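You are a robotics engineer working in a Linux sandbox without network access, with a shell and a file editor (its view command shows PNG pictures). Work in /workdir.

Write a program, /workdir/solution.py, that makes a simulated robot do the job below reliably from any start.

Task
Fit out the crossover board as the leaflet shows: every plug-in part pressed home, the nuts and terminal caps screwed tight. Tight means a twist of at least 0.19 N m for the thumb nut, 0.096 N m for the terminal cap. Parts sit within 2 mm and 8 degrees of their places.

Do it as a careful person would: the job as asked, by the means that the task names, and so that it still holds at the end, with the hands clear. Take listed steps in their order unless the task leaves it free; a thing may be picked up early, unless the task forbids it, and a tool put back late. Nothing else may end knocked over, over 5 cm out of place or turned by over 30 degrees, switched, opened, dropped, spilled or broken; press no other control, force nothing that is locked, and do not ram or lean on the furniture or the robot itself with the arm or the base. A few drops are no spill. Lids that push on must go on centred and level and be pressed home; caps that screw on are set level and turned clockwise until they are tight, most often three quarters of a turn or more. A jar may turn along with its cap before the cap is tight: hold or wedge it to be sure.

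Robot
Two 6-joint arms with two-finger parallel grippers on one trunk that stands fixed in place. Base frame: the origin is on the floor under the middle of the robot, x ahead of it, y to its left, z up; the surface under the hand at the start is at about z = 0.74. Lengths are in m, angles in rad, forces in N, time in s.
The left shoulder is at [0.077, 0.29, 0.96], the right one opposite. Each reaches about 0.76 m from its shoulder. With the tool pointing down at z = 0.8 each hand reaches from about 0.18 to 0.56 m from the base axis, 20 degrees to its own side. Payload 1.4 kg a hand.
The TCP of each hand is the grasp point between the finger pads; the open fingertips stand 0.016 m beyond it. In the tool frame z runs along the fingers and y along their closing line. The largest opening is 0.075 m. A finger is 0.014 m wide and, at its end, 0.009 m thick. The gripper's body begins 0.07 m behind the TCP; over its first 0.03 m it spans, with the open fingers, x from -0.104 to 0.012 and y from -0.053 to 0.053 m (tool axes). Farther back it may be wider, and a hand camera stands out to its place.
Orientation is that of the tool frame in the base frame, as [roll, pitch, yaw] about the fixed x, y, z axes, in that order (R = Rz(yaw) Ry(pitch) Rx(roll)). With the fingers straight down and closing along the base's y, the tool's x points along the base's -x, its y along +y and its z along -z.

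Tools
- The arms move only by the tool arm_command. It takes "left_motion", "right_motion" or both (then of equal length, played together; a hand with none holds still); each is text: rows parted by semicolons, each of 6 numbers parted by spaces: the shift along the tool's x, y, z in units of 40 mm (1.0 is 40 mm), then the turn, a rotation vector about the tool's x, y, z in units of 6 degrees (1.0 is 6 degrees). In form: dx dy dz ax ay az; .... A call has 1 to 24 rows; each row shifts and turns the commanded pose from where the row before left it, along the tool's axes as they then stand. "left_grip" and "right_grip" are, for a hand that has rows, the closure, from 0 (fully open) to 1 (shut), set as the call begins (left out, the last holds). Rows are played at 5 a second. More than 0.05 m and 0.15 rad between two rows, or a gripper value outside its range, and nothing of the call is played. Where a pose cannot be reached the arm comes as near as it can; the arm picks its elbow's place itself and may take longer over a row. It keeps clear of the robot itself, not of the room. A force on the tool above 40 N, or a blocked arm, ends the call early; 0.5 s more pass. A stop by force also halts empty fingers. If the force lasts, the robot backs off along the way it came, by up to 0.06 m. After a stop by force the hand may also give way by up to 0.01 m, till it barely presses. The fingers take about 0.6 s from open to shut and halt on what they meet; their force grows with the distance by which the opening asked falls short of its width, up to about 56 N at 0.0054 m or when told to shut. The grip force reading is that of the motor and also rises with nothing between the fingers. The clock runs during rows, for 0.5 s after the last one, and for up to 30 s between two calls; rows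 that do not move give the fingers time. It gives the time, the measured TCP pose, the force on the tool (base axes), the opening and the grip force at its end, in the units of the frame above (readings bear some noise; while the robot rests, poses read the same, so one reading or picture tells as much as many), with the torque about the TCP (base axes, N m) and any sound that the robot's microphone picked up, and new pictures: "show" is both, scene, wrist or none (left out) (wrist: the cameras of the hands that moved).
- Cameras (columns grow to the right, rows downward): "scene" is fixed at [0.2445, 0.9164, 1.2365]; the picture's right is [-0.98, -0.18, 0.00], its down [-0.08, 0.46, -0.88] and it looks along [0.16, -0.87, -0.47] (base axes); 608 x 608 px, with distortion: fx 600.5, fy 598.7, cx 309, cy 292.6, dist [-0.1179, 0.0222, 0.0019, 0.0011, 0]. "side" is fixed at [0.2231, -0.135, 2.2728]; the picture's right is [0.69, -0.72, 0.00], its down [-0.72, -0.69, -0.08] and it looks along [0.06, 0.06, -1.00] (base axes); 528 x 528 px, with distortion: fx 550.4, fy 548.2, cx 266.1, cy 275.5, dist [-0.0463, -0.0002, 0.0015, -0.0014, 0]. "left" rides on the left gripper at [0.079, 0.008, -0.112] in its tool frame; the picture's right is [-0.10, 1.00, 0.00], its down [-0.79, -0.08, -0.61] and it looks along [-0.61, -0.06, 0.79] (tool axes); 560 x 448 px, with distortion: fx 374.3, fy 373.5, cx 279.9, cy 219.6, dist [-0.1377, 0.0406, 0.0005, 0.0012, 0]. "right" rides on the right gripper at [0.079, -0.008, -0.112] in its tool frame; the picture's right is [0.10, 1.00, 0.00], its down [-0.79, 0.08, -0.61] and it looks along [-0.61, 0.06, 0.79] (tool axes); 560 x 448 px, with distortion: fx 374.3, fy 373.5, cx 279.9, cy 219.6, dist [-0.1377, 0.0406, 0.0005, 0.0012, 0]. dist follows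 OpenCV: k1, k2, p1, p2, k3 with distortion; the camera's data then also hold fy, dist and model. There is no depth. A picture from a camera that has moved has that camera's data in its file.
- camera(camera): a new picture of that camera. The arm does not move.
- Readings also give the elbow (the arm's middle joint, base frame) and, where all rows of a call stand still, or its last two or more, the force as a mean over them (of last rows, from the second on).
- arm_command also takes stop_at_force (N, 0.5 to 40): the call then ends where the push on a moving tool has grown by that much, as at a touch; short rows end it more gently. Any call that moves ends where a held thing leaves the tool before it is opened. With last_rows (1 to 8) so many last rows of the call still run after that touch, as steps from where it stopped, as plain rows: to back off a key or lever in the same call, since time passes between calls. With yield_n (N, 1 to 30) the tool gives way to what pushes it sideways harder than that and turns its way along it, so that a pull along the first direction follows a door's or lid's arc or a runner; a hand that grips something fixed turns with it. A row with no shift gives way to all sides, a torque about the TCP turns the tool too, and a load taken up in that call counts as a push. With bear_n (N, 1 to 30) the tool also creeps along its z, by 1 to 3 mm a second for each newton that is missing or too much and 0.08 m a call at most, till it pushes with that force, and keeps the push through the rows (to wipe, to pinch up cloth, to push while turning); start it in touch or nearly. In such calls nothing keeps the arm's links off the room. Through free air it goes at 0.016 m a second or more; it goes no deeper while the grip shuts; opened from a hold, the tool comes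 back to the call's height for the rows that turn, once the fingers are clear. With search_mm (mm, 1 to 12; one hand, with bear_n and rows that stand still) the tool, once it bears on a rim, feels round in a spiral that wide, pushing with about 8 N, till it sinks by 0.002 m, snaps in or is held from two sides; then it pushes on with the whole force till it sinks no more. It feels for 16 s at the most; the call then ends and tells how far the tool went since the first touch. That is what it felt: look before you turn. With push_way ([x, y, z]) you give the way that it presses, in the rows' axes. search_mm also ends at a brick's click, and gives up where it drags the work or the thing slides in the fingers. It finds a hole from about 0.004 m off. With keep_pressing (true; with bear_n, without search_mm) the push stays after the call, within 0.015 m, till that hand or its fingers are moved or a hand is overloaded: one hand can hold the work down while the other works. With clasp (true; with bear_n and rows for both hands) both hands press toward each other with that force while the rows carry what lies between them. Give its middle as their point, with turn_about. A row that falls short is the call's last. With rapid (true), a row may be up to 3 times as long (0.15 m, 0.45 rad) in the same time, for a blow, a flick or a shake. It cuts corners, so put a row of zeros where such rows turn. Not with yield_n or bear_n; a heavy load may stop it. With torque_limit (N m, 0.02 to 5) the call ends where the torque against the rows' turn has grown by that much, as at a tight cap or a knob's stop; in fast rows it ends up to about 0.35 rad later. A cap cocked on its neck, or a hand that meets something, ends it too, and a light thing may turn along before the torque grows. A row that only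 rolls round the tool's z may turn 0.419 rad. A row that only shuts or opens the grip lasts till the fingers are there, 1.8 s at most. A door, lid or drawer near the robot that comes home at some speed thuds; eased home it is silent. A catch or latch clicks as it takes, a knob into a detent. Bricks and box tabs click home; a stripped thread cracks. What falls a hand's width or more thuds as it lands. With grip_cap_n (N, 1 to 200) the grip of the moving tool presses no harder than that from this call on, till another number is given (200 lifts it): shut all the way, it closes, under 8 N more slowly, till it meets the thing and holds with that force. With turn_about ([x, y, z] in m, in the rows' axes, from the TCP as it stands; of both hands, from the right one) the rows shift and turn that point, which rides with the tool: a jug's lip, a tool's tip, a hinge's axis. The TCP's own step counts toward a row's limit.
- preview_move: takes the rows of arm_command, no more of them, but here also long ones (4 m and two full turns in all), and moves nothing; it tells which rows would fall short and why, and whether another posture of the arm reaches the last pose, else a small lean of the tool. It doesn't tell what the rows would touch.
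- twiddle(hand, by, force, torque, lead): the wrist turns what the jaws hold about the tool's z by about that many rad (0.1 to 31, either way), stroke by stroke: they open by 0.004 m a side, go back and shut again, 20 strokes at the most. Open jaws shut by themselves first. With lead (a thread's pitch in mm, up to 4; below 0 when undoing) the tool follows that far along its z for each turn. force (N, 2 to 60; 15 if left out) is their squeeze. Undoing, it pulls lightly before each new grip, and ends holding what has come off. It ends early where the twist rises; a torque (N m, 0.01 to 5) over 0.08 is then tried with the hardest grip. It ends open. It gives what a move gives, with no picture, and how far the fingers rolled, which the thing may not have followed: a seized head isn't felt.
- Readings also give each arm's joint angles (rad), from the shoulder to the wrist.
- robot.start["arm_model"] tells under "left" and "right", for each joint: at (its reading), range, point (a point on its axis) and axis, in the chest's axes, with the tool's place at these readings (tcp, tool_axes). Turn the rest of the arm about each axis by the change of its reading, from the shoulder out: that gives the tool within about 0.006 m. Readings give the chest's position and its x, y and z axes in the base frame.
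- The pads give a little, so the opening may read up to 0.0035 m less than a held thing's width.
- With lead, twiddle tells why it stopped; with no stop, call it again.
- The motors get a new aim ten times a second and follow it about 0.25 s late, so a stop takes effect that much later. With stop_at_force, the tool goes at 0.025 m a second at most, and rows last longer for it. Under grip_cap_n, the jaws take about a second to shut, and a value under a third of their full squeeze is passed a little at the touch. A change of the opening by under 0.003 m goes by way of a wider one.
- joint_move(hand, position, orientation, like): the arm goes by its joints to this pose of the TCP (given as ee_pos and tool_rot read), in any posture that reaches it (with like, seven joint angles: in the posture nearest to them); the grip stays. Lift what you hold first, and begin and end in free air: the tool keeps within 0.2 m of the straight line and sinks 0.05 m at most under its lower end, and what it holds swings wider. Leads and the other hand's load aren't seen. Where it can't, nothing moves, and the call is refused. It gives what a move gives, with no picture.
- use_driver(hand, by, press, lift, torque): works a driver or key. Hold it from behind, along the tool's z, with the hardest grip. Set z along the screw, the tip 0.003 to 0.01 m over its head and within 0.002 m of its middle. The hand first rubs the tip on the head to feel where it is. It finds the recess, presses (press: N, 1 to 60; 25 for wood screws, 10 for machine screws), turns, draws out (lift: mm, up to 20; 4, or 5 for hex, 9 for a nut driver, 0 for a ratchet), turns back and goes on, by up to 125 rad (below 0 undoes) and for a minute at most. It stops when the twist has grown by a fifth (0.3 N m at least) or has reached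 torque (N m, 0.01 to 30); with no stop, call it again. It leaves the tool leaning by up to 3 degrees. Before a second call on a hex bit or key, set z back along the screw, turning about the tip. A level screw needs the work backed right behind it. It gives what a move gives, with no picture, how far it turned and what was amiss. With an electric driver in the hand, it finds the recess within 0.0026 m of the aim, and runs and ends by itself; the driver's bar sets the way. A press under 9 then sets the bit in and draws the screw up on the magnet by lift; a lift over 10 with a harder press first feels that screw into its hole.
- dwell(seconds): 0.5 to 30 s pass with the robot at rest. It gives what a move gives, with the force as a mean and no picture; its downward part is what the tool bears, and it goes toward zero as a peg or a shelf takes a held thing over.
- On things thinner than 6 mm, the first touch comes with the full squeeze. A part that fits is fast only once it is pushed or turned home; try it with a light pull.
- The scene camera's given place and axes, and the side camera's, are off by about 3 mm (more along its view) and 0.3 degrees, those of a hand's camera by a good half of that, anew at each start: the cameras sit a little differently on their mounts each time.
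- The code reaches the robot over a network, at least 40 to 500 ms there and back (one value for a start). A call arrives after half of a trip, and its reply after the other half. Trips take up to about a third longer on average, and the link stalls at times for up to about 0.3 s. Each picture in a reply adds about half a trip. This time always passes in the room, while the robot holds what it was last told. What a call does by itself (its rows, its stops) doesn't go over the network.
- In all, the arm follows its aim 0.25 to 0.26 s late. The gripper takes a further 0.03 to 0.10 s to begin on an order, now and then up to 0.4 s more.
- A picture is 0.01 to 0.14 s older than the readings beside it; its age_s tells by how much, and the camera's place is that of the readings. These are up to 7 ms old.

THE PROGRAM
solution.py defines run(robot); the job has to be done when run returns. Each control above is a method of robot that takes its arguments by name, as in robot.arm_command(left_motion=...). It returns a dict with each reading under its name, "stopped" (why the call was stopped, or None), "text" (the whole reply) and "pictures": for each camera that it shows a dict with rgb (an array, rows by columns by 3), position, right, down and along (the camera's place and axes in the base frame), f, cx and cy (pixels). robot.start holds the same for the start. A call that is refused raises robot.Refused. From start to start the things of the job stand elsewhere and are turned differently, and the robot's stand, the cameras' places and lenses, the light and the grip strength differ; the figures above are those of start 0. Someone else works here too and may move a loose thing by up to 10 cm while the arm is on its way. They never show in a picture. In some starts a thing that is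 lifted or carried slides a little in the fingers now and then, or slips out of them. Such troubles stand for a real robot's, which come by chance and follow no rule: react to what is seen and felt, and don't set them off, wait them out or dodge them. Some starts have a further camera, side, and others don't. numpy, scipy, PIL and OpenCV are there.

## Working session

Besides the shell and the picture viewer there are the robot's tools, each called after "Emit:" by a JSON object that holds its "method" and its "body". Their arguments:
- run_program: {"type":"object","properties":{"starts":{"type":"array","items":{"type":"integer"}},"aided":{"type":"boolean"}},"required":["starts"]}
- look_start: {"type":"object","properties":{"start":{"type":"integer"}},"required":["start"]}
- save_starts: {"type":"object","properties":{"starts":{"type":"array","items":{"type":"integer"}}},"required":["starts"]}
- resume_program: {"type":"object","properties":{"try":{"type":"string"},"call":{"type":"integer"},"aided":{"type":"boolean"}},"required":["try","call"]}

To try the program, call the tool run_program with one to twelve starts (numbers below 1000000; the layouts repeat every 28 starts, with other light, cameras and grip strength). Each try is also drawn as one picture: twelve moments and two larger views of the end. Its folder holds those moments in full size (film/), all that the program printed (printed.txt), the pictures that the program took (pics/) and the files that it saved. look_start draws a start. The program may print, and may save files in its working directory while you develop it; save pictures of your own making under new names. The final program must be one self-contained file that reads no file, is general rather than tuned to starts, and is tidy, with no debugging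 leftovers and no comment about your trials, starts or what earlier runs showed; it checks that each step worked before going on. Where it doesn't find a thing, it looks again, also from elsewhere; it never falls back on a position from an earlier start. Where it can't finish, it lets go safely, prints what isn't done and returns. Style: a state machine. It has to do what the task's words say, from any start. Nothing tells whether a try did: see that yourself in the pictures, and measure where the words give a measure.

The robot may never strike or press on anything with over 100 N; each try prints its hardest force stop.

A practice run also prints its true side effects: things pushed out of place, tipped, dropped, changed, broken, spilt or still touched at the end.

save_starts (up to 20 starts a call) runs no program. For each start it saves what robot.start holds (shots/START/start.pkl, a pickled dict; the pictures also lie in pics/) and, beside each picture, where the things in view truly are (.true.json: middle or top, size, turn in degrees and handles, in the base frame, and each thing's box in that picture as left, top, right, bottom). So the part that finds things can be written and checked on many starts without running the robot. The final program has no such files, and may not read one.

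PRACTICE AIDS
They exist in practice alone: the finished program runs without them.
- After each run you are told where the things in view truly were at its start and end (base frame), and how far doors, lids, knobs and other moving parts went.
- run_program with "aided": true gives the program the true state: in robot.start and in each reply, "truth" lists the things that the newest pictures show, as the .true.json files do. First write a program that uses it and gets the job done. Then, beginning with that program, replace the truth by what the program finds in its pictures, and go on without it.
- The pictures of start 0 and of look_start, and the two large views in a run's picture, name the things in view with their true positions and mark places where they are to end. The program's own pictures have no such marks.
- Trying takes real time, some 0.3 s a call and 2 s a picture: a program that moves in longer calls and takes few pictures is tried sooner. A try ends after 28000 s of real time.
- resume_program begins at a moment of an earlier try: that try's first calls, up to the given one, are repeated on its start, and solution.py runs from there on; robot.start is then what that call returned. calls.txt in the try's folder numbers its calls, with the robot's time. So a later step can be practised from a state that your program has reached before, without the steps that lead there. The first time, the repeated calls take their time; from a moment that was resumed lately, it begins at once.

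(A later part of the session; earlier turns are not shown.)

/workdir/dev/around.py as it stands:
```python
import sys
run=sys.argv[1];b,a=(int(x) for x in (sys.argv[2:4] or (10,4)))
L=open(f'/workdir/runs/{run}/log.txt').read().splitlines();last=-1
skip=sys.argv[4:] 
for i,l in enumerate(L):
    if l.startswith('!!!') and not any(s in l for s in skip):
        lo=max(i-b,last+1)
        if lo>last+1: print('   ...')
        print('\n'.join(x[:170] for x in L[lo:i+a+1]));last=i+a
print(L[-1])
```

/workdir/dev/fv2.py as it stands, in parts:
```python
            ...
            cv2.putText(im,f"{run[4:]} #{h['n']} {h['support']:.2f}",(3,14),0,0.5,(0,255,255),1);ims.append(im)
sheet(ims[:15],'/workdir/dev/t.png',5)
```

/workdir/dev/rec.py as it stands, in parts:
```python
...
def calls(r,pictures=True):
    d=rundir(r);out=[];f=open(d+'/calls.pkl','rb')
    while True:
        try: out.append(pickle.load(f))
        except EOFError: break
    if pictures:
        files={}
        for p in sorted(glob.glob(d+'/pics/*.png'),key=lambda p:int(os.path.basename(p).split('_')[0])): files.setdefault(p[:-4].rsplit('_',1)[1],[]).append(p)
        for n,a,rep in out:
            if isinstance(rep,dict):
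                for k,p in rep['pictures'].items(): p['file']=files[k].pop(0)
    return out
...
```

Emit:
{"method": "run_program", "body": {"starts": [11,13,14,16,17,18], "aided": true}}

```text
start 11: the program ran to its end; ended at 2344 s after 977 calls; force stops 0; side effects: none; picture: runs/034_start11/film.png
truly, at the start (base frame, m): large coil middle [0.35, -0.344, 0.753], turned 152.0 degrees; medium coil middle [0.379, -0.457, 0.751], turned 163.0 degrees; small coil middle [0.526, -0.393, 0.749], turned 58.0 degrees; film capacitor middle [0.303, 0.407, 0.748], turned 45.0 degrees; box capacitor middle [0.594, 0.285, 0.746], turned -124.0 degrees; film capacitor middle [0.36, 0.491, 0.748], turned -170.0 degrees; can capacitor middle [0.529, 0.099, 0.751], turned -79.0 degrees; cement resistor middle [0.407, 0.16, 0.752], turned -132.0 degrees; power resistor middle [0.292, 0.179, 0.746], turned -29.0 degrees; cement resistor middle [0.397, 0.391, 0.746], turned -80.0 degrees; tweeter fuse middle [0.504, 0.219, 0.745], turned 55.0 degrees; link plug middle [0.568, 0.227, 0.746], turned 165.0 degrees; load plug middle [0.266, 0.0, 0.749], turned -27.0 degrees; thumb nut middle [0.633, -0.235, 0.746], turned 92.0 degrees; thumb nut middle [0.425, -0.205, 0.746], turned 15.0 degrees; thumb nut middle [0.37, -0.262, 0.746], turned -162.0 degrees
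truly, at the end (base frame, m): large coil middle [0.455, 0.075, 0.769], turned 138.0 degrees; medium coil middle [0.455, -0.011, 0.767], turned 160.0 degrees; small coil middle [0.455, -0.086, 0.765], turned 96.0 degrees; film capacitor middle [0.39, -0.015, 0.774], turned -90.0 degrees; box capacitor middle [0.39, 0.035, 0.771], turned 90.0 degrees; film capacitor middle [0.39, 0.085, 0.774], turned -90.0 degrees; can capacitor middle [0.39, -0.065, 0.777], turned -90.0 degrees; cement resistor middle [0.338, -0.015, 0.774], turned 90.0 degrees; power resistor middle [0.338, 0.035, 0.776], turned 90.0 degrees; cement resistor middle [0.338, 0.085, 0.774], turned 90.0 degrees; tweeter fuse middle [0.338, -0.07, 0.771], turned 90.0 degrees; link plug middle [0.39, -0.108, 0.772], turned -90.0 degrees; load plug middle [0.338, -0.135, 0.772], turned -90.0 degrees; thumb nut middle [0.455, -0.085, 0.78], turned 153.0 degrees; thumb nut middle [0.455, 0.075, 0.788], turned -18.0 degrees; thumb nut middle [0.455, -0.01, 0.784], turned -151.0 degrees
PICK: the fingers have missed the medium coil
FIT: the cement resistor has moved in the fingers
FIT: the medium coil has moved in the fingers

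start 13: the program ran to its end; ended at 2277 s after 899 calls; force stops 0; side effects: none; picture: runs/034_start13/film.png
truly, at the start (base frame, m): large coil middle [0.315, -0.487, 0.753], turned -47.0 degrees; medium coil middle [0.541, -0.212, 0.751], turned 43.0 degrees; small coil middle [0.275, -0.052, 0.749], turned 161.0 degrees; film capacitor middle [0.277, 0.225, 0.748], turned -140.0 degrees; box capacitor middle [0.516, 0.129, 0.753], turned -178.0 degrees; film capacitor middle [0.278, 0.294, 0.748], turned 59.0 degrees; can capacitor middle [0.33, 0.194, 0.751], turned -89.0 degrees; cement resistor middle [0.551, 0.354, 0.746], turned -113.0 degrees; power resistor middle [0.43, 0.19, 0.759], turned -90.0 degrees; cement resistor middle [0.516, 0.221, 0.746], turned -47.0 degrees; tweeter fuse middle [0.278, 0.345, 0.745], turned -17.0 degrees; link plug middle [0.286, 0.002, 0.751], turned -80.0 degrees; load plug middle [0.274, 0.391, 0.749], turned -45.0 degrees; thumb nut middle [0.557, -0.077, 0.746], turned -78.0 degrees; thumb nut middle [0.471, -0.216, 0.746], turned -120.0 degrees; thumb nut middle [0.338, -0.203, 0.746], turned 8.0 degrees
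truly, at the end (base frame, m): large coil middle [0.455, 0.126, 0.769], turned 89.0 degrees; medium coil middle [0.455, 0.039, 0.767], turned -129.0 degrees; small coil middle [0.455, -0.036, 0.765], turned 116.0 degrees; film capacitor middle [0.39, 0.135, 0.774], turned 90.0 degrees; box capacitor middle [0.39, 0.085, 0.771], turned 90.0 degrees; film capacitor middle [0.39, 0.035, 0.774], turned -90.0 degrees; can capacitor middle [0.39, -0.015, 0.777], turned 90.0 degrees; cement resistor middle [0.338, 0.135, 0.774], turned 90.0 degrees; power resistor middle [0.338, 0.085, 0.776], turned -90.0 degrees; cement resistor middle [0.338, 0.035, 0.774], turned 90.0 degrees; tweeter fuse middle [0.338, -0.02, 0.771], turned -90.0 degrees; link plug middle [0.39, -0.058, 0.772], turned -90.0 degrees; load plug middle [0.338, -0.085, 0.772], turned -90.0 degrees; thumb nut middle [0.455, 0.125, 0.788], turned 31.0 degrees; thumb nut middle [0.455, 0.04, 0.784], turned -59.0 degrees; thumb nut middle [0.455, -0.035, 0.78], turned -78.0 degrees
PICK: the part has slipped out of the fingers
FIT: a move was stopped in row 8 (right hand): the held thing left the tool; the commanded pose is now the measured one
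FIT: the cement resistor has moved in the fingers
FIT: the load plug has moved in the fingers

start 14: the program ran to its end; ended at 1767 s after 746 calls; force stops 0; side effects: none; picture: runs/034_start14/film.png
truly, at the start (base frame, m): large coil middle [0.336, -0.48, 0.753], turned -47.0 degrees; medium coil middle [0.424, -0.32, 0.751], turned -133.0 degrees; small coil middle [0.32, -0.183, 0.749], turned 164.0 degrees; film capacitor middle [0.44, 0.318, 0.748], turned -160.0 degrees; box capacitor middle [0.219, -0.02, 0.746], turned 52.0 degrees; film capacitor middle [0.252, 0.41, 0.748], turned 73.0 degrees; can capacitor middle [0.525, 0.297, 0.751], turned 124.0 degrees; cement resistor middle [0.442, 0.425, 0.746], turned -11.0 degrees; power resistor middle [0.23, 0.36, 0.746], turned -175.0 degrees; cement resistor middle [0.271, 0.495, 0.746], turned -153.0 degrees; tweeter fuse middle [0.459, 0.207, 0.745], turned -119.0 degrees; link plug middle [0.512, 0.044, 0.746], turned -171.0 degrees; load plug middle [0.25, 0.272, 0.749], turned -44.0 degrees; thumb nut middle [0.396, -0.241, 0.746], turned -5.0 degrees; thumb nut middle [0.287, -0.312, 0.746], turned 84.0 degrees; thumb nut middle [0.233, -0.094, 0.746], turned -32.0 degrees
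truly, at the end (base frame, m): large coil middle [0.405, 0.125, 0.769], turned -24.0 degrees; medium coil middle [0.405, 0.04, 0.767], turned 84.0 degrees; small coil middle [0.405, -0.035, 0.765], turned -53.0 degrees; film capacitor middle [0.34, 0.135, 0.774], turned -90.0 degrees; box capacitor middle [0.34, 0.085, 0.771], turned 90.0 degrees; film capacitor middle [0.34, 0.035, 0.774], turned -90.0 degrees; can capacitor middle [0.34, -0.015, 0.777], turned 90.0 degrees; cement resistor middle [0.288, 0.135, 0.774], turned -90.0 degrees; power resistor middle [0.288, 0.085, 0.776], turned -90.0 degrees; cement resistor middle [0.288, 0.035, 0.774], turned -90.0 degrees; tweeter fuse middle [0.288, -0.02, 0.771], turned -90.0 degrees; link plug middle [0.34, -0.058, 0.772], turned 90.0 degrees; load plug middle [0.288, -0.085, 0.772], turned -90.0 degrees; thumb nut middle [0.405, 0.125, 0.788], turned 6.0 degrees; thumb nut middle [0.405, 0.04, 0.784], turned -64.0 degrees; thumb nut middle [0.405, -0.035, 0.78], turned 79.0 degrees

start 16: the program ran to its end; ended at 2233 s after 963 calls; force stops 0; side effects: none; picture: runs/034_start16/film.png
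truly, at the start (base frame, m): large coil middle [0.421, -0.26, 0.753], turned -76.0 degrees; medium coil middle [0.347, -0.091, 0.751], turned 151.0 degrees; small coil middle [0.403, -0.181, 0.749], turned 161.0 degrees; film capacitor middle [0.63, 0.17, 0.748], turned 70.0 degrees; box capacitor middle [0.588, 0.618, 0.746], turned -106.0 degrees; film capacitor middle [0.324, 0.491, 0.748], turned 113.0 degrees; can capacitor middle [0.591, 0.333, 0.751], turned -93.0 degrees; cement resistor middle [0.372, 0.605, 0.746], turned -20.0 degrees; power resistor middle [0.63, 0.539, 0.746], turned 124.0 degrees; cement resistor middle [0.564, 0.272, 0.751], turned 89.0 degrees; tweeter fuse middle [0.547, 0.558, 0.745], turned 7.0 degrees; link plug middle [0.606, 0.231, 0.746], turned -23.0 degrees; load plug middle [0.349, 0.447, 0.749], turned -48.0 degrees; thumb nut middle [0.61, 0.069, 0.746], turned -145.0 degrees; thumb nut middle [0.501, -0.165, 0.746], turned 142.0 degrees; thumb nut middle [0.576, 0.019, 0.746], turned 105.0 degrees
truly, at the end (base frame, m): large coil middle [0.504, 0.225, 0.769], turned -144.0 degrees; medium coil middle [0.504, 0.14, 0.767], turned 17.0 degrees; small coil middle [0.505, 0.065, 0.765], turned 58.0 degrees; film capacitor middle [0.44, 0.235, 0.773], turned -90.0 degrees; box capacitor middle [0.44, 0.185, 0.771], turned -90.0 degrees; film capacitor middle [0.44, 0.135, 0.774], turned -90.0 degrees; can capacitor middle [0.44, 0.085, 0.777], turned -90.0 degrees; cement resistor middle [0.388, 0.235, 0.774], turned -90.0 degrees; power resistor middle [0.388, 0.185, 0.776], turned -90.0 degrees; cement resistor middle [0.388, 0.135, 0.774], turned -90.0 degrees; tweeter fuse middle [0.388, 0.08, 0.771], turned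 -90.0 degrees; link plug middle [0.44, 0.042, 0.772], turned 90.0 degrees; load plug middle [0.388, 0.015, 0.772], turned 90.0 degrees; thumb nut middle [0.505, 0.14, 0.784], turned -149.0 degrees; thumb nut middle [0.505, 0.065, 0.78], turned -145.0 degrees; thumb nut middle [0.505, 0.225, 0.788], turned 84.0 degrees

start 17: the program ran to its end; ended at 2108 s after 860 calls; force stops 0; side effects: none; picture: runs/034_start17/film.png
truly, at the start (base frame, m): large coil middle [0.655, -0.424, 0.753], turned -133.0 degrees; medium coil middle [0.459, -0.382, 0.751], turned 146.0 degrees; small coil middle [0.587, -0.304, 0.749], turned -19.0 degrees; film capacitor middle [0.348, 0.308, 0.748], turned 57.0 degrees; box capacitor middle [0.603, -0.076, 0.746], turned -29.0 degrees; film capacitor middle [0.615, 0.25, 0.748], turned 152.0 degrees; can capacitor middle [0.442, 0.219, 0.751], turned 177.0 degrees; cement resistor middle [0.54, 0.431, 0.746], turned -50.0 degrees; power resistor middle [0.43, 0.464, 0.746], turned 41.0 degrees; cement resistor middle [0.61, 0.083, 0.746], turned -51.0 degrees; tweeter fuse middle [0.466, 0.331, 0.754], turned -79.0 degrees; link plug middle [0.347, 0.233, 0.746], turned -143.0 degrees; load plug middle [0.419, 0.139, 0.752], turned 180.0 degrees; thumb nut middle [0.598, -0.237, 0.746], turned -54.0 degrees; thumb nut middle [0.397, -0.288, 0.746], turned -166.0 degrees; thumb nut middle [0.348, -0.424, 0.746], turned -38.0 degrees
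truly, at the end (base frame, m): large coil middle [0.505, 0.075, 0.769], turned -81.0 degrees; medium coil middle [0.504, -0.01, 0.767], turned -12.0 degrees; small coil middle [0.504, -0.085, 0.765], turned 26.0 degrees; film capacitor middle [0.44, 0.085, 0.774], turned -90.0 degrees; box capacitor middle [0.44, 0.035, 0.771], turned -90.0 degrees; film capacitor middle [0.44, -0.015, 0.774], turned 90.0 degrees; can capacitor middle [0.44, -0.065, 0.777], turned 90.0 degrees; cement resistor middle [0.388, -0.015, 0.774], turned 90.0 degrees; power resistor middle [0.388, 0.035, 0.776], turned 90.0 degrees; cement resistor middle [0.388, 0.085, 0.774], turned 90.0 degrees; tweeter fuse middle [0.388, -0.07, 0.771], turned 90.0 degrees; link plug middle [0.44, -0.108, 0.772], turned 90.0 degrees; load plug middle [0.388, -0.135, 0.772], turned 90.0 degrees; thumb nut middle [0.505, -0.01, 0.784], turned 15.0 degrees; thumb nut middle [0.505, 0.075, 0.788], turned -50.0 degrees; thumb nut middle [0.505, -0.085, 0.78], turned 31.0 degrees
PICK: the link plug is not where it was

start 18: the program ran to its end; ended at 2505 s after 1024 calls; force stops 0; side effects: none; picture: runs/034_start18/film.png
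truly, at the start (base frame, m): large coil middle [0.62, -0.206, 0.753], turned 26.0 degrees; medium coil middle [0.463, -0.376, 0.751], turned -93.0 degrees; small coil middle [0.419, -0.118, 0.749], turned 154.0 degrees; film capacitor middle [0.374, 0.29, 0.748], turned 27.0 degrees; box capacitor middle [0.507, 0.407, 0.746], turned -50.0 degrees; film capacitor middle [0.698, 0.446, 0.748], turned -124.0 degrees; can capacitor middle [0.439, 0.523, 0.751], turned 84.0 degrees; cement resistor middle [0.491, 0.272, 0.746], turned -33.0 degrees; power resistor middle [0.39, 0.59, 0.746], turned -116.0 degrees; cement resistor middle [0.631, 0.465, 0.746], turned 2.0 degrees; tweeter fuse middle [0.392, 0.496, 0.745], turned 156.0 degrees; link plug middle [0.561, 0.549, 0.746], turned 86.0 degrees; load plug middle [0.699, 0.259, 0.749], turned -13.0 degrees; thumb nut middle [0.549, -0.303, 0.746], turned -40.0 degrees; thumb nut middle [0.442, -0.252, 0.746], turned -125.0 degrees; thumb nut middle [0.582, -0.103, 0.746], turned -176.0 degrees
truly, at the end (base frame, m): large coil middle [0.555, 0.175, 0.769], turned 131.0 degrees; medium coil middle [0.555, 0.09, 0.767], turned -115.0 degrees; small coil middle [0.556, 0.015, 0.765], turned -161.0 degrees; film capacitor middle [0.49, 0.085, 0.774], turned 90.0 degrees; box capacitor middle [0.49, 0.135, 0.771], turned -90.0 degrees; film capacitor middle [0.49, 0.185, 0.774], turned -90.0 degrees; can capacitor middle [0.49, 0.034, 0.777], turned -90.0 degrees; cement resistor middle [0.438, 0.185, 0.774], turned -90.0 degrees; power resistor middle [0.437, 0.135, 0.776], turned 90.0 degrees; cement resistor middle [0.438, 0.085, 0.774], turned 90.0 degrees; tweeter fuse middle [0.438, 0.03, 0.771], turned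 -90.0 degrees; link plug middle [0.49, -0.008, 0.772], turned -90.0 degrees; load plug middle [0.438, -0.035, 0.772], turned 90.0 degrees; thumb nut middle [0.555, 0.015, 0.78], turned -30.0 degrees; thumb nut middle [0.555, 0.175, 0.788], turned -48.0 degrees; thumb nut middle [0.555, 0.09, 0.784], turned 133.0 degrees
TIGHTEN: the thumb nut is not on its stud
```

```bash
cd /workdir; for s in 11 13 14 16 17 18; do echo "start $s: wrench True $(grep -c 'wrench.*True' runs/034_start$s/log.txt) False $(grep -c 'wrench.*False' runs/034_start$s/log.txt) $(tail -1 runs/034_start$s/log.txt)"; done; python dev/around.py 034_start18 26 22 | cut -c1-190; ls runs/034_start18 runs/034_start18/film
```

```text
start 11: wrench True 5 False 3 end 977 2344.2 115.398870792 340 MB
start 13: wrench True 5 False 0 end 899 2276.7 85.571491658 515 MB
start 14: wrench True 5 False 1 end 746 1767.3 57.012532453 341 MB
start 16: wrench True 5 False 2 end 963 2233.3 70.755942372 341 MB
start 17: wrench True 5 False 0 end 860 2107.9 75.29726404 485 MB
start 18: wrench True 5 False 2 end 1024 2505.3 100.678909608 507 MB
   ...
    laid [-133.3, -9.0, -9.6]
#159 t351 cpu19 LOCATE thumb nut
      top [9.4, 0.0, 0.0]
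    measure thumb nut 2 True [-132.7, -8.9, -10.3] up [0.0, -0.01, 1.0] score 1.44  oriented
#164 t362 cpu20 PICK 
    pick left closing [0.0, 1.0, -0.0] z [0.34, -0.0, -0.94] at [-5.6, 0.0, 15.5] down -0.94
    refit #165 0.79 [0.6, 0.3, 0.1, -0.1, -0.0, 0.0]
    took #172 left [26.0, 26.0] 24.1
    refit #173 0.81 [-0.4, -0.3, 0.3, 0.0, 2.0, -0.0]
      hold 0.76   [0.2, -0.2, 0.2, 0.0, 0.1, -0.0] TRUE [-0.3, -0.5, 0.7] yaw 20 tilt 0 vs 1
#173 t377 cpu20 DECIDE 
#173 t377 cpu20 FIT 
    refit #175 0.81 [-0.0, -0.1, -0.2, 0.2, 1.1, -0.0]
      hold 0.79   [-0.0, -0.0, -0.1, 0.0, 0.2, -0.0] TRUE [-0.3, -1.8, 1.4] yaw 19 tilt 1 vs 0
    hover left learned False trim [0.0, 0.0, 0.0, 0.0, 0.0, 0.0] tool z [0.21, 0.28, -0.94]
    touch #176 aim [0.0, 0.0, 0.0] got [-0.0, 1.3, -0.3] z 8.6 TRUE [-1.3, -1.1, 1.5] yaw 20 tilt 1 vs 0
    touch #177 aim [0.0, -1.3, 0.2] got [1.5, -0.6, 0.3] z 5.0 TRUE [-0.7, -1.2, 1.1] yaw 19 tilt 0 vs 0
    swing #178 left 135.0 got 134.8 z 37.5 tilt -0.94 op 24.0 
    release left off [0.3, -1.4, 5.2] tool x [-0.12, 0.93, -0.36] z [0.05, -0.35, -0.93]
    seen thumb  True 1 0.71 0.88 [0.1, 0.1, 0.3] h 5.0 TRUE [0.6, -0.4, 1.1] yaw 62 tilt 0 vs 0
#181 t402 cpu21 TIGHTEN thumb nut
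    short #183 left 6.1 [-3.0, 13.0, -24.0, 14.0, -8.0, -1.0]
    seen thumb  True 2 0.76 0.5 [0.1, -0.1, 0.5] h 5.0 TRUE [0.5, -0.3, 1.1] yaw 62 tilt 0 vs 0
    swing #193 left 150.0 got 149.7 z 37.5 tilt -0.91 op 25.1 
    #219 [] stopped in row 15 (left hand): the held thing left the tool; the commanded pose is now the measured one
    swing #219 left 150.0 got 114.8 z 33.2 tilt -0.91 op 11.7 stopped
!!! TIGHTEN: the thumb nut is not on its stud
#219 t570 cpu21 RECOVER 
#222 t575 cpu21 TIGHTEN thumb nut
    seen thumb  True 2 0.79 0.94 [0.2, -0.0, -1.3] h 0.7 TRUE [0.3, -0.4, -0.5] yaw 10 tilt 0 vs 0
    swing #234 left 150.0 got 11.0 z 33.2 tilt -0.91 op 25.0 stopped
    swing #236 left 40.0 got 35.5 z 33.2 tilt -0.91 op 24.1 stopped
    swing #237 left 40.0 got 35.8 z 33.2 tilt -0.91 op 24.1 stopped
      wrench #237 True 0.4 F 55.2
    seen thumb  True 1 0.74 0.75 [0.0, -0.0, -0.3] h 0.0 TRUE [0.2, -0.4, 0.1] yaw 42 tilt 0 vs 0
#239 t612 cpu21 LOCATE thumb nut
      top [13.8, 0.0, 0.0]
    measure thumb nut 2 True [81.5, -172.9, -9.0] up [-0.01, 0.0, 1.0] score 1.75  oriented
      top [13.2, 0.0, 0.0]
    measure thumb nut 3 True [82.2, -173.4, -10.7] up [-0.01, -0.0, 1.0] score 1.63  oriented
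#245 t624 cpu23 PICK 
    pick right closing [-0.97, 0.26, -0.01] z [0.18, 0.62, -0.76] at [-2.8, -9.9, 12.2] down -0.77
    refit #247 0.75 [0.3, 1.5, 0.5, -0.0, -0.0, -0.1]
    took #252 right [26.2, 26.2] 23.8
    refit #253 0.81 [-0.3, -0.4, 0.4, -0.9, 0.1, 0.0]
      hold 0.78   [-0.0, 0.1, 0.3, -0.2, 0.0, 0.0] TRUE [-1.1, -1.4, 1.4] yaw 89 tilt 1 vs 1
#253 t642 cpu23 SET_DOWN 
    refit #255 0.8 [-0.4, -0.6, 0.1, -0.4, 0.1, 0.0]
      hold 0.79   [-0.2, -0.0, -0.0, -0.2, 0.0, 0.0] TRUE [-1.9, 0.4, 0.9] yaw 89 tilt 1 vs 1
end 1024 2505.3 100.678909608 507 MB
runs/034_start18:
calls.pkl
calls.txt
film
film.png
fits.pkl
log.txt
pics
printed.txt
solution.py

runs/034_start18/film:
00_0s.png
01_52s.png
02_111s.png
03_234s.png
04_368s.png
05_591s.png
06_819s.png
07_1012s.png
08_1250s.png
09_1713s.png
10_2107s.png
11_2505s.png
```

View /workdir/runs/034_start18/film.png

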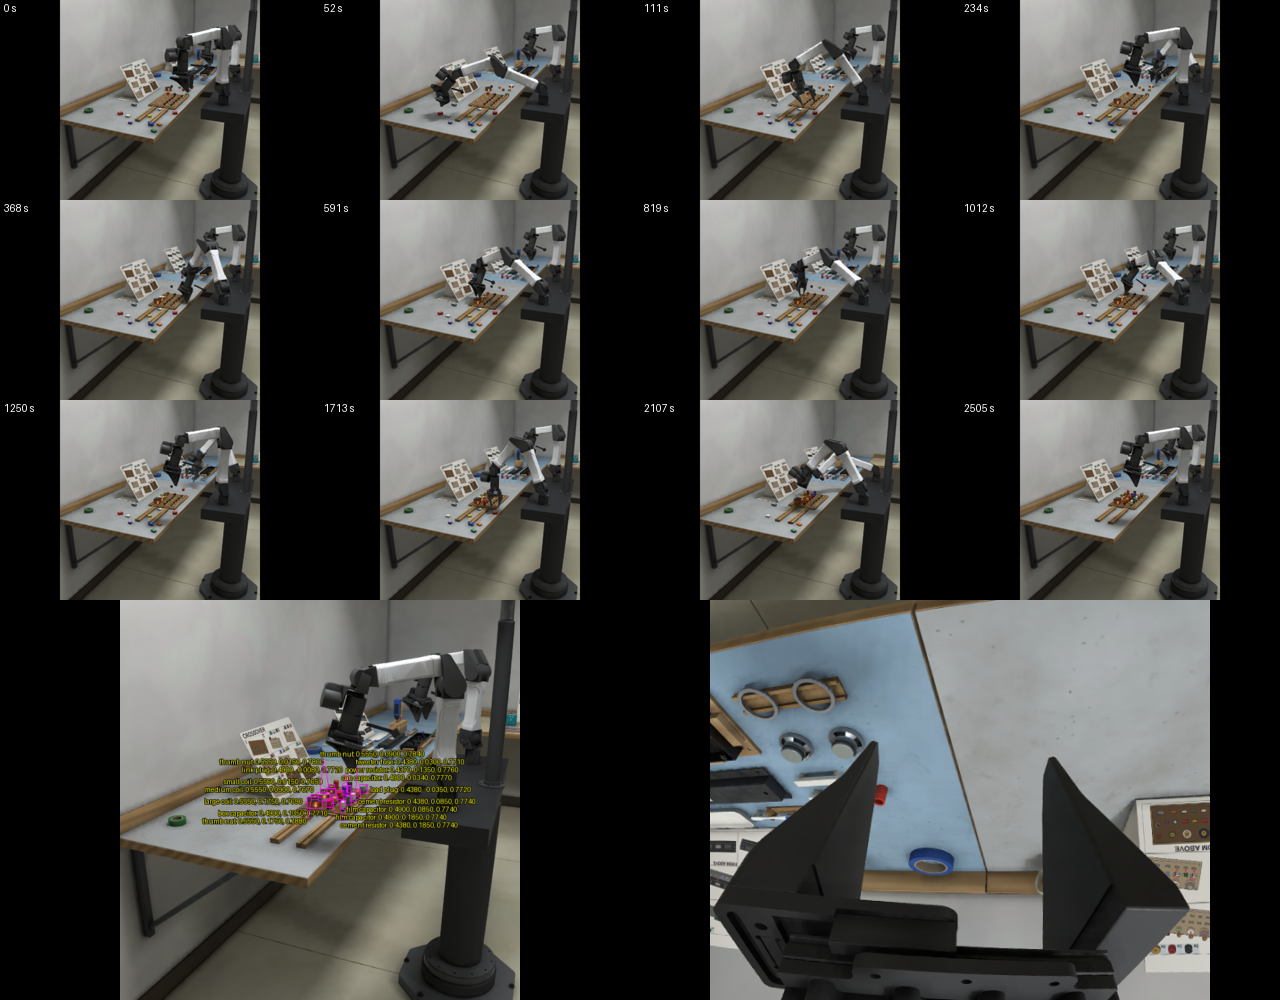

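```bash
cd /workdir; cat > dev/last.py <<'E'
"""The last review picture of each run, cropped: python dev/last.py 034"""
import sys,glob,os,cv2,numpy as np
ims=[]
for d in sorted([d for a in sys.argv[1:] for d in glob.glob(f'/workdir/runs/{a}*')],key=lambda d:(d.split('/')[-1][:3],int(d.split('start')[1]))):
    P=sorted(glob.glob(d+'/pics/*.png'),key=lambda p:int(os.path.basename(p).split('_')[0]))
    P=[p for p in P if 'left' in p or 'right' in p]
    im=cv2.imread(P[-1])[0:330,60:500];im=(255*(im/255)**0.75).astype(np.uint8)
    cv2.putText(im,d.split('/')[-1],(3,14),0,0.5,(0,255,255),1);ims.append(im)
ims+=[0*ims[0]]*(-len(ims)%3)
cv2.imwrite('/workdir/dev/t.png',np.vstack([np.hstack(ims[i:i+3]) for i in range(0,len(ims),3)]))
E
python dev/last.py 034
```

```text
(no output)
```

View /workdir/dev/t.png

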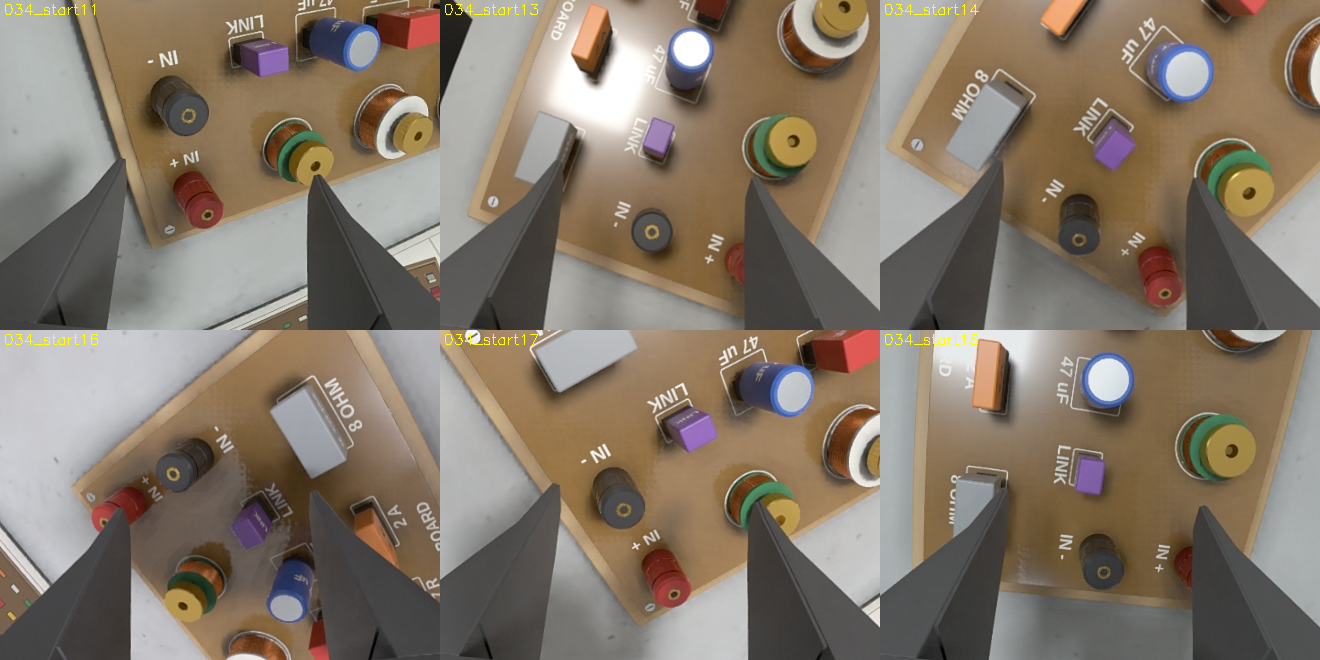

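```bash
cd /workdir; python dev/around.py 034_start11 9 6 | cut -c1-170; python dev/around.py 034_start17 5 8 | cut -c1-170
```

```text
   ...
    measure medium coil 3 False [-132.5, 80.8, -4.5] up [0.0, 0.0, 1.0] score 0.76 rough oriented
#134 t294 cpu31 SEARCH medium coil
    stock 4 [('power ', [-110.0, 205.0], 2.3), ('cement', [6.0, 195.0], 2.1), ('medium', [-130.0, 22.0], 1.3)]
#139 t303 cpu34 LOCATE medium coil
    measure medium coil 2 False [-129.7, 22.1, 5.3] up [-1.0, -0.0, 0.0] score 0.33 rough oriented
    measure medium coil 3 True [-131.3, 25.0, 5.9] up [-1.0, -0.0, 0.0] score 0.74  oriented
#142 t313 cpu35 PICK 
    pick right closing [0.0, -1.0, 0.0] z [1.0, 0.0, -0.0] at [-9.0, -0.0, 3.0] down -1.0
    refit #143 0.55 [0.0, -0.1, 0.5, 0.0, 0.2, -0.0]
!!! PICK: the fingers have missed the medium coil
#152 t329 cpu36 RECOVER 
#155 t333 cpu36 LOCATE medium coil
    measure medium coil 2 False [-131.7, 24.7, 5.9] up [-1.0, -0.0, -0.0] score 0.74  oriented
    measure medium coil 3 False [-131.7, 24.7, 5.9] up [-1.0, -0.0, -0.0] score 0.74  oriented
#159 t341 cpu37 SEARCH medium coil
    stock 5 [('black ', [-115.0, -67.0], 2.1), ('medium', [-141.0, -56.0], 1.5), ('load p', [-132.0, 24.0], 2.1)]
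   ...
      hold 0.68   [0.0, -0.1, 0.0, 0.0, -0.0, -0.0] TRUE [0.3, 0.8, -0.6] yaw 0 tilt 50 vs 52
    refit #656 0.71 [-0.1, -0.4, -0.7, 0.2, -0.1, -0.0]
    took #662 right [12.0, 12.0] 10.6
    refit #664 0.72 [0.2, 0.7, -1.3, -3.9, -0.1, 0.1]
      hold 0.64   [0.4, 0.2, 0.2, -0.3, 0.0, 0.1] TRUE [-0.2, 0.1, 0.9] yaw -0 tilt 50 vs 51
#664 t1650 cpu87 DECIDE 
#664 t1650 cpu87 FIT 
    refit #666 0.77 [0.0, -0.9, -2.2, -1.6, -0.0, 0.0]
      hold 0.5  UNSTEADY [-0.0, 0.2, 0.3, -0.1, 0.0, -0.0] TRUE [-0.4, 0.4, -3.3] yaw -0 tilt 1 vs 0
!!! FIT: the cement resistor has moved in the fingers
#666 t1654 cpu87 RECOVER 
#667 t1656 cpu87 EXAMINE 
    refit #670 0.8 [-0.2, -1.5, -2.1, -2.1, -0.0, -0.1]
      hold 0.49  UNSTEADY [-0.3, 0.0, 0.1, -0.1, 0.0, -0.1] TRUE [-1.4, 2.7, -0.5] yaw 0 tilt 61 vs 60
    refit #670 0.78 [-0.3, -0.7, -3.0, -1.2, 0.1, -0.1]
    refit #670 0.79 [-0.0, 0.1, 0.1, -0.5, -0.0, 0.0]
   ...
    pick right closing [-0.87, 0.5, 0.0] z [-0.01, -0.02, -1.0] at [0.2, 0.3, 12.0] down -1.0
    refit #893 0.73 [0.7, 0.4, -0.1, -0.0, -0.2, -0.4]
    took #899 right [44.0, 44.0] 43.1
    refit #900 0.6 [-0.1, 0.1, -0.7, 0.7, -0.4, -0.0]
      hold 0.59   [-0.3, -0.2, -0.2, 0.1, -0.1, -0.0] TRUE [-0.2, 2.0, -1.1] yaw 26 tilt 0 vs 7
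#900 t2097 cpu112 DECIDE 
#900 t2097 cpu112 FIT 
    refit #901 0.83 [-0.2, -0.8, -0.7, -3.8, 1.7, 0.0]
      hold 0.6  UNSTEADY [0.0, -0.0, -0.0, 0.1, -0.1, 0.0] TRUE [-0.8, 1.0, -0.6] yaw 26 tilt 7 vs 0
!!! FIT: the medium coil has moved in the fingers
#901 t2101 cpu112 RECOVER 
#902 t2102 cpu112 EXAMINE 
    refit #905 0.79 [-0.3, -0.9, -0.6, -4.2, 1.9, 0.0]
      hold 0.62   [-0.3, -0.2, -0.2, -0.0, 0.0, -0.0] TRUE [-1.5, 0.0, -0.2] yaw 25 tilt 51 vs 44
    refit #905 0.7 [2.1, -0.9, -0.6, -5.4, 2.8, 0.0]
    refit #905 0.74 [-0.0, -0.7, -0.5, 0.5, -0.6, -0.0]
end 977 2344.2 115.398870792 340 MB
   ...
    measure link plug 2 True [-106.2, 266.8, -8.9] up [-1.0, 0.0, -0.01] score 0.92 rough 
    measure link plug 3 True [-110.6, 271.7, 3.3] up [-0.61, 0.52, 0.6] score 0.77  
#604 t1619 cpu48 PICK 
    pick left closing [0.0, 1.0, 0.0] z [0.71, 0.0, -0.7] at [-6.4, -0.0, 14.7] down -0.85
    refit #605 0.1 [0.2, 0.6, -0.2, -0.0, 0.0, 0.0]
!!! PICK: the link plug is not where it was
#605 t1626 cpu49 RECOVER 
#606 t1628 cpu49 LOCATE link plug
    measure link plug 2 False [-110.6, 271.7, 3.3] up [-0.61, 0.52, 0.6] score 0.77  
    measure link plug 3 False [-110.6, 271.7, 3.3] up [-0.61, 0.52, 0.6] score 0.77  
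#609 t1635 cpu50 SEARCH link plug
    stock 5 [('link p', [-103.0, 346.0], 2.3), ('tweete', [16.0, 367.0], 1.7), ('load p', [-32.0, 175.0], 1.3)]
#615 t1647 cpu51 LOCATE link plug
    measure link plug 2 True [-103.8, 345.4, -10.5] up [-1.0, -0.0, -0.0] score 1.48 rough oriented
end 860 2107.9 75.29726404 485 MB
```

```bash
cd /workdir; python dev/around.py 034_start13 8 9 top | cut -c1-170
```

```text
   ...
    seen small  True 1 0.76 0.8 [-0.2, 0.2, 0.8] h 0.0 TRUE [0.6, -0.6, 0.8] yaw 71 tilt 0 vs 0
#114 t271 cpu15 LOCATE thumb nut
      top [8.9, 0.0, 0.0]
    measure thumb nut 2 True [157.3, -97.1, -9.0] up [0.0, -0.01, 1.0] score 1.68  oriented
#116 t276 cpu15 PICK 
    pick left closing [0.5, 0.87, -0.0] z [0.55, -0.32, -0.77] at [-9.1, 5.3, 12.7] down -0.77
    refit #119 0.77 [-1.2, 1.7, -0.6, 0.1, 0.0, -0.0]
    took #125 left [26.0, 26.0] 24.1
!!! PICK: the part has slipped out of the fingers
#126 t293 cpu16 RECOVER 
#127 t295 cpu16 SEARCH thumb nut
    #128 [] stopped (left hand): the held thing left the tool; the commanded pose is now the measured one
    stock 5 [('thumb ', [151.0, -95.0], 2.5)]
#137 t315 cpu17 LOCATE thumb nut
      top [13.4, 0.0, 0.0]
    measure thumb nut 2 True [150.8, -94.4, -8.3] up [0.0, 0.0, 1.0] score 1.76  oriented
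#139 t319 cpu17 PICK 
    pick left closing [0.0, 1.0, -0.0] z [0.64, -0.0, -0.77] at [-10.6, 0.0, 12.7] down -0.77
   ...
    settle #711 [0.1, -1.9, 0.1]
    took #712 right [12.0, 12.0] 10.6
    refit #714 0.69 [0.2, -0.9, 0.5, 0.9, 0.0, 0.1]
      hold 0.67   [0.1, -0.2, -0.2, 0.2, 0.0, 0.0] TRUE [5.3, 0.1, -0.9] yaw -1 tilt 47 vs 46
#714 t1906 cpu74 DECIDE 
#714 t1906 cpu74 FIT 
    refit #717 0.77 [0.2, -1.1, -4.0, -1.7, 0.0, 0.1]
      hold 0.39 MOVED UNSTEADY [0.2, -1.1, -4.0, -1.7, 0.0, 0.1] TRUE [0.6, 4.6, -1.7] yaw 0 tilt 1 vs 2
!!! FIT: the cement resistor has moved in the fingers
#717 t1913 cpu74 RECOVER 
#718 t1915 cpu74 EXAMINE 
    refit #720 0.72 [-0.3, 0.8, -0.4, -0.4, 0.0, -0.2]
      hold 0.73   [-0.2, 0.1, 0.1, -0.2, 0.0, -0.0] TRUE [4.0, 3.0, -0.6] yaw -1 tilt 57 vs 57
    refit #720 0.8 [-0.6, 3.5, -2.4, 1.2, -0.1, 0.3]
    refit #720 0.68 [-0.2, 0.1, -0.1, -0.6, 0.0, -0.2]
      hold 0.63   [-0.2, -0.0, -0.0, -0.2, 0.0, -0.0] TRUE [0.4, 0.7, 0.3] yaw -0 tilt 57 vs 57
      top [1.7, -1.6, -0.9, -1.6]
    examined [-0.4, 3.6, -2.4, 0.8, 0.0, -0.1]
   ...
    refit #862 0.64 [0.1, 0.7, -0.4, -0.1, -0.1, -0.2]
    took #869 right [18.0, 18.0] 17.0
    refit #871 0.74 [0.3, 0.3, 0.2, 5.2, 0.1, -0.3]
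      hold 0.63   [-0.1, 0.3, -0.3, -0.4, -0.0, 0.0] TRUE [0.8, 1.0, 0.4] yaw -0 tilt 59 vs 59
#871 t2210 cpu83 DECIDE 
#871 t2210 cpu83 FIT 
    refit #874 0.76 [-0.2, 0.8, -1.9, 1.6, 0.0, 0.2]
      hold 0.49  UNSTEADY [-0.2, 0.2, -0.2, -0.1, -0.0, 0.1] TRUE [-0.2, 1.5, -2.0] yaw -0 tilt 2 vs 0
!!! FIT: the load plug has moved in the fingers
#874 t2215 cpu83 RECOVER 
#875 t2217 cpu83 EXAMINE 
    refit #877 0.74 [0.0, 1.3, -0.9, 2.9, 0.0, 0.0]
      hold 0.72   [0.1, 0.5, -0.5, 0.2, -0.0, -0.0] TRUE [1.2, 2.4, 0.4] yaw 1 tilt 46 vs 47
    refit #877 0.72 [-0.6, 0.3, -1.6, 0.7, 0.3, -0.3]
    refit #877 0.74 [-0.0, 0.1, 0.4, 0.1, -0.0, -0.0]
      hold 0.74   [-0.0, -0.2, 0.2, 0.0, -0.0, -0.0] TRUE [1.7, 1.6, 1.5] yaw 0 tilt 46 vs 46
      top [0.6, -1.0]
    refit #879 0.8 [0.4, -0.6, -0.3, -1.5, 0.1, -0.3]
end 899 2276.7 85.571491658 515 MB
```

```bash
cd /workdir; sed -n 1,110p runs/034_start11/log.txt | grep -v "hold\|refit\|  top" | cut -c1-330
```

```text
#0 t0 cpu0 FIND_BOARD 
#14 t28 cpu3 SURVEY 
    stock 37 [('tweete', [110.0, 248.0], 2.5), ('box ca', [192.0, 320.0], 2.5), ('thumb ', [232.0, -206.0], 2.5), ('small ', [126.0, -363.0], 2.5), ('thumb ', [-29.0, -232.0], 2.4), ('link p', [169.0, 261.0], 2.4), ('power ', [-109.0, 208.0], 2.3), ('film c', [-40.0, 527.0], 2.2), ('film c', [-99.0, 441.0], 2.2), ('thumb ', [24.
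#48 t107 cpu13 LOCATE large coil
    measure large coil 2 True [-50.5, -314.2, -4.5] up [0.0, 0.01, 1.0] score 1.38  oriented
#50 t121 cpu13 PICK 
    pick right closing [-0.87, 0.5, 0.0] z [0.24, 0.42, -0.87] at [-2.9, -5.0, 10.2] down -0.87
    took #61 right [56.0, 56.0] 55.8
#62 t140 cpu14 DECIDE 
#62 t140 cpu14 FIT 
    hover right learned True trim [-0.1, 0.5, -0.1, -0.0, -0.0, -0.1] tool z [0.38, 0.3, -0.88]
    touch #65 aim [0.0, 0.0, 0.0] got [-1.0, -0.7, 0.1] z 26.2 TRUE [1.5, -0.8, -0.2] yaw 70 tilt 0 vs 0
    touch #66 aim [-1.0, -0.7, 0.1] got [-1.3, -0.8, 0.1] z 9.8 TRUE [1.8, -0.8, 0.2] yaw 70 tilt 0 vs 0
    touch #67 aim [-1.3, -0.8, 0.1] got [-0.7, -0.5, -0.1] z 0.1 TRUE [1.1, 0.1, -0.1] yaw 71 tilt 0 vs 0
    release right off [-1.6, 0.8, 0.3] tool x [-0.69, -0.53, -0.5] z [0.39, 0.31, -0.87]
    seen large  True 1 0.79 0.58 [0.1, -0.1, -0.3] h 0.0 TRUE [0.3, -0.1, -0.0] yaw 70 tilt 0 vs 0
#70 t159 cpu14 LOCATE medium coil
    measure medium coil 2 False [277.6, 593.5, 5.8] up [-1.0, 0.0, 0.01] score 0.28 rough oriented
    measure medium coil 3 False [277.6, 593.5, 5.8] up [-1.0, 0.0, 0.01] score 0.28 rough oriented
#74 t167 cpu15 SEARCH medium coil
    stock 3 []
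#78 t174 cpu15 LOCATE medium coil
    measure medium coil 2 False [-73.5, -138.1, 22.0] up [-1.0, -0.0, 0.0] score 0.27 rough oriented
    measure medium coil 3 False [-73.5, -138.1, 22.0] up [-1.0, -0.0, 0.0] score 0.27 rough oriented
#83 t186 cpu16 SEARCH medium coil
    stock 5 [('thumb ', [24.0, -175.0], 2.6), ('thumb ', [-30.0, -232.0], 2.4), ('red te', [-98.0, -210.0], 2.3), ('black ', [-115.0, -67.0], 1.9)]
#88 t196 cpu18 LOCATE medium coil
    measure medium coil 2 False [-76.8, 11.3, 10.7] up [0.0, -0.0, 1.0] score 0.32 rough oriented
    measure medium coil 3 False [-76.8, 11.3, 10.7] up [0.0, -0.0, 1.0] score 0.32 rough oriented
#92 t206 cpu19 SEARCH medium coil
    stock 6 [('black ', [-115.0, -67.0], 1.7), ('medium', [-128.0, 71.0], 1.5), ('load p', [-133.0, 32.0], 1.7)]
#102 t225 cpu21 LOCATE medium coil
    measure medium coil 2 False [-127.6, 70.9, 5.7] up [-1.0, 0.0, 0.0] score 0.55 rough oriented
    measure medium coil 3 False [-127.6, 70.9, 5.7] up [-1.0, 0.0, 0.0] score 0.55 rough oriented
#107 t236 cpu22 SEARCH medium coil
    stock 5 [('power ', [-109.0, 208.0], 2.3), ('black ', [-115.0, -67.0], 1.7), ('cement', [5.0, 193.0], 1.7), ('medium', [-137.0, -25.0], 1.4), ('load p', [-136.0, 26.0], 2.0)]
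#115 t252 cpu25 LOCATE medium coil
    measure medium coil 2 False [-136.7, -24.5, 5.8] up [-1.0, 0.0, 0.0] score 0.44 rough oriented
    measure medium coil 3 False [-136.7, -24.5, 5.8] up [-1.0, 0.0, 0.0] score 0.44 rough oriented
#119 t263 cpu26 SEARCH medium coil
    stock 5 [('black ', [-115.0, -67.0], 2.0), ('medium', [-133.0, 81.0], 1.8), ('load p', [-136.0, 33.0], 1.9)]
#129 t281 cpu30 LOCATE medium coil
    measure medium coil 2 False [-132.5, 80.8, -4.5] up [0.0, 0.0, 1.0] score 0.76 rough oriented
    measure medium coil 3 False [-132.5, 80.8, -4.5] up [0.0, 0.0, 1.0] score 0.76 rough oriented
#134 t294 cpu31 SEARCH medium coil
    stock 4 [('power ', [-110.0, 205.0], 2.3), ('cement', [6.0, 195.0], 2.1), ('medium', [-130.0, 22.0], 1.3)]
#139 t303 cpu34 LOCATE medium coil
    measure medium coil 2 False [-129.7, 22.1, 5.3] up [-1.0, -0.0, 0.0] score 0.33 rough oriented
    measure medium coil 3 True [-131.3, 25.0, 5.9] up [-1.0, -0.0, 0.0] score 0.74  oriented
#142 t313 cpu35 PICK 
    pick right closing [0.0, -1.0, 0.0] z [1.0, 0.0, -0.0] at [-9.0, -0.0, 3.0] down -1.0
!!! PICK: the fingers have missed the medium coil
#152 t329 cpu36 RECOVER 
#155 t333 cpu36 LOCATE medium coil
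    measure medium coil 2 False [-131.7, 24.7, 5.9] up [-1.0, -0.0, -0.0] score 0.74  oriented
    measure medium coil 3 False [-131.7, 24.7, 5.9] up [-1.0, -0.0, -0.0] score 0.74  oriented
#159 t341 cpu37 SEARCH medium coil
    stock 5 [('black ', [-115.0, -67.0], 2.1), ('medium', [-141.0, -56.0], 1.5), ('load p', [-132.0, 24.0], 2.1)]
#170 t362 cpu40 LOCATE medium coil
    measure medium coil 2 False [-141.2, -56.1, 6.1] up [-1.0, 0.0, 0.01] score 0.49 rough oriented
    measure medium coil 3 False [-141.2, -56.1, 6.1] up [-1.0, 0.0, 0.01] score 0.49 rough oriented
#174 t372 cpu41 SEARCH medium coil
    stock 5 [('black ', [-115.0, -68.0], 2.2), ('medium', [-135.0, -115.0], 1.3), ('load p', [-132.0, 24.0], 2.1)]
#183 t389 cpu44 LOCATE medium coil
    measure medium coil 2 False [-134.5, -115.3, -4.4] up [0.0, 0.0, 1.0] score 0.27 rough oriented
    measure medium coil 3 False [-134.5, -115.3, -4.4] up [0.0, 0.0, 1.0] score 0.27 rough oriented
#187 t399 cpu45 SEARCH medium coil
    stock 6 [('thumb ', [-30.0, -232.0], 2.5), ('red te', [-98.0, -210.0], 2.2), ('cement', [-135.0, 21.0], 2.1), ('black ', [-115.0, -67.0], 1.7), ('medium', [-79.0, -16.0], 1.4)]
#193 t413 cpu49 LOCATE medium coil
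    measure medium coil 2 False [-78.6, -16.1, 22.1] up [-1.0, 0.0, 0.0] score 0.42 rough oriented
    measure medium coil 3 False [-78.6, -16.1, 22.1] up [-1.0, 0.0, 0.0] score 0.42 rough oriented
#197 t425 cpu50 SEARCH medium coil
    stock 5 [('black ', [-115.0, -67.0], 2.2), ('medium', [-131.0, -42.0], 1.3), ('load p', [-132.0, 24.0], 1.9)]
#205 t439 cpu53 LOCATE medium coil
    measure medium coil 2 False [-131.3, -41.8, -4.8] up [-0.01, 0.0, 1.0] score 0.28 rough oriented
    measure medium coil 3 False [-131.3, -41.8, -4.8] up [-0.01, 0.0, 1.0] score 0.28 rough oriented
#208 t448 cpu54 SEARCH medium coil
    stock 5 [('black ', [-115.0, -67.0], 2.2), ('load p', [-132.0, 24.0], 1.9)]
#216 t461 cpu57 LOCATE small coil
    measure small coil 2 True [128.3, -362.9, -8.8] up [0.0, -0.01, 1.0] score 1.7  oriented
#218 t470 cpu57 PICK 
    pick right closing [-1.0, 0.0, -0.0] z [0.0, 0.01, -1.0] at [-0.0, -0.2, 12.7] down -1.0
    took #227 right [34.0, 34.0] 32.5
#228 t489 cpu58 DECIDE 
#228 t489 cpu58 FIT 
    hover right learned True trim [-1.5, 0.9, 0.1, -0.1, -0.1, -0.0] tool z [-0.01, 0.02, -1.0]
    touch #231 aim [0.0, 0.0, 0.0] got [-1.2, 0.1, 0.1] z 18.0 TRUE [1.3, 0.3, 2.1] yaw -30 tilt 0 vs 0
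    touch #232 aim [-1.2, 0.1, 0.1] got [-1.3, 0.2, -0.1] z 4.9 TRUE [1.5, 0.2, 1.3] yaw -30 tilt 0 vs 0
    touch #233 aim [-1.3, 0.2, -0.1] got [-0.9, 0.1, -0.0] z -1.6 TRUE [1.0, 0.0, 1.8] yaw -31 tilt 0 vs 0
    release right off [-0.6, -0.1, -1.6] tool x [0.61, -0.79, -0.01] z [-0.0, 0.01, -1.0]
    seen small  True 1 0.78 0.8 [0.0, -0.5, -0.6] h 0.0 TRUE [0.2, -0.4, 0.2] yaw -31 tilt 0 vs 0
#236 t508 cpu58 LOCATE thumb nut
    measure thumb nut 2 True [24.6, -175.1, -10.1] up [-0.01, -0.0, 1.0] score 1.61  oriented
#238 t512 cpu58 PICK 
    pick right closing [-1.0, 0.0, 0.0] z [0.0, 0.5, -0.86] at [-0.0, -8.3, 14.3] down -0.87
    settle #244 [-1.2, -0.9, -0.2]
    took #249 right [26.0, 26.0] 24.1
```

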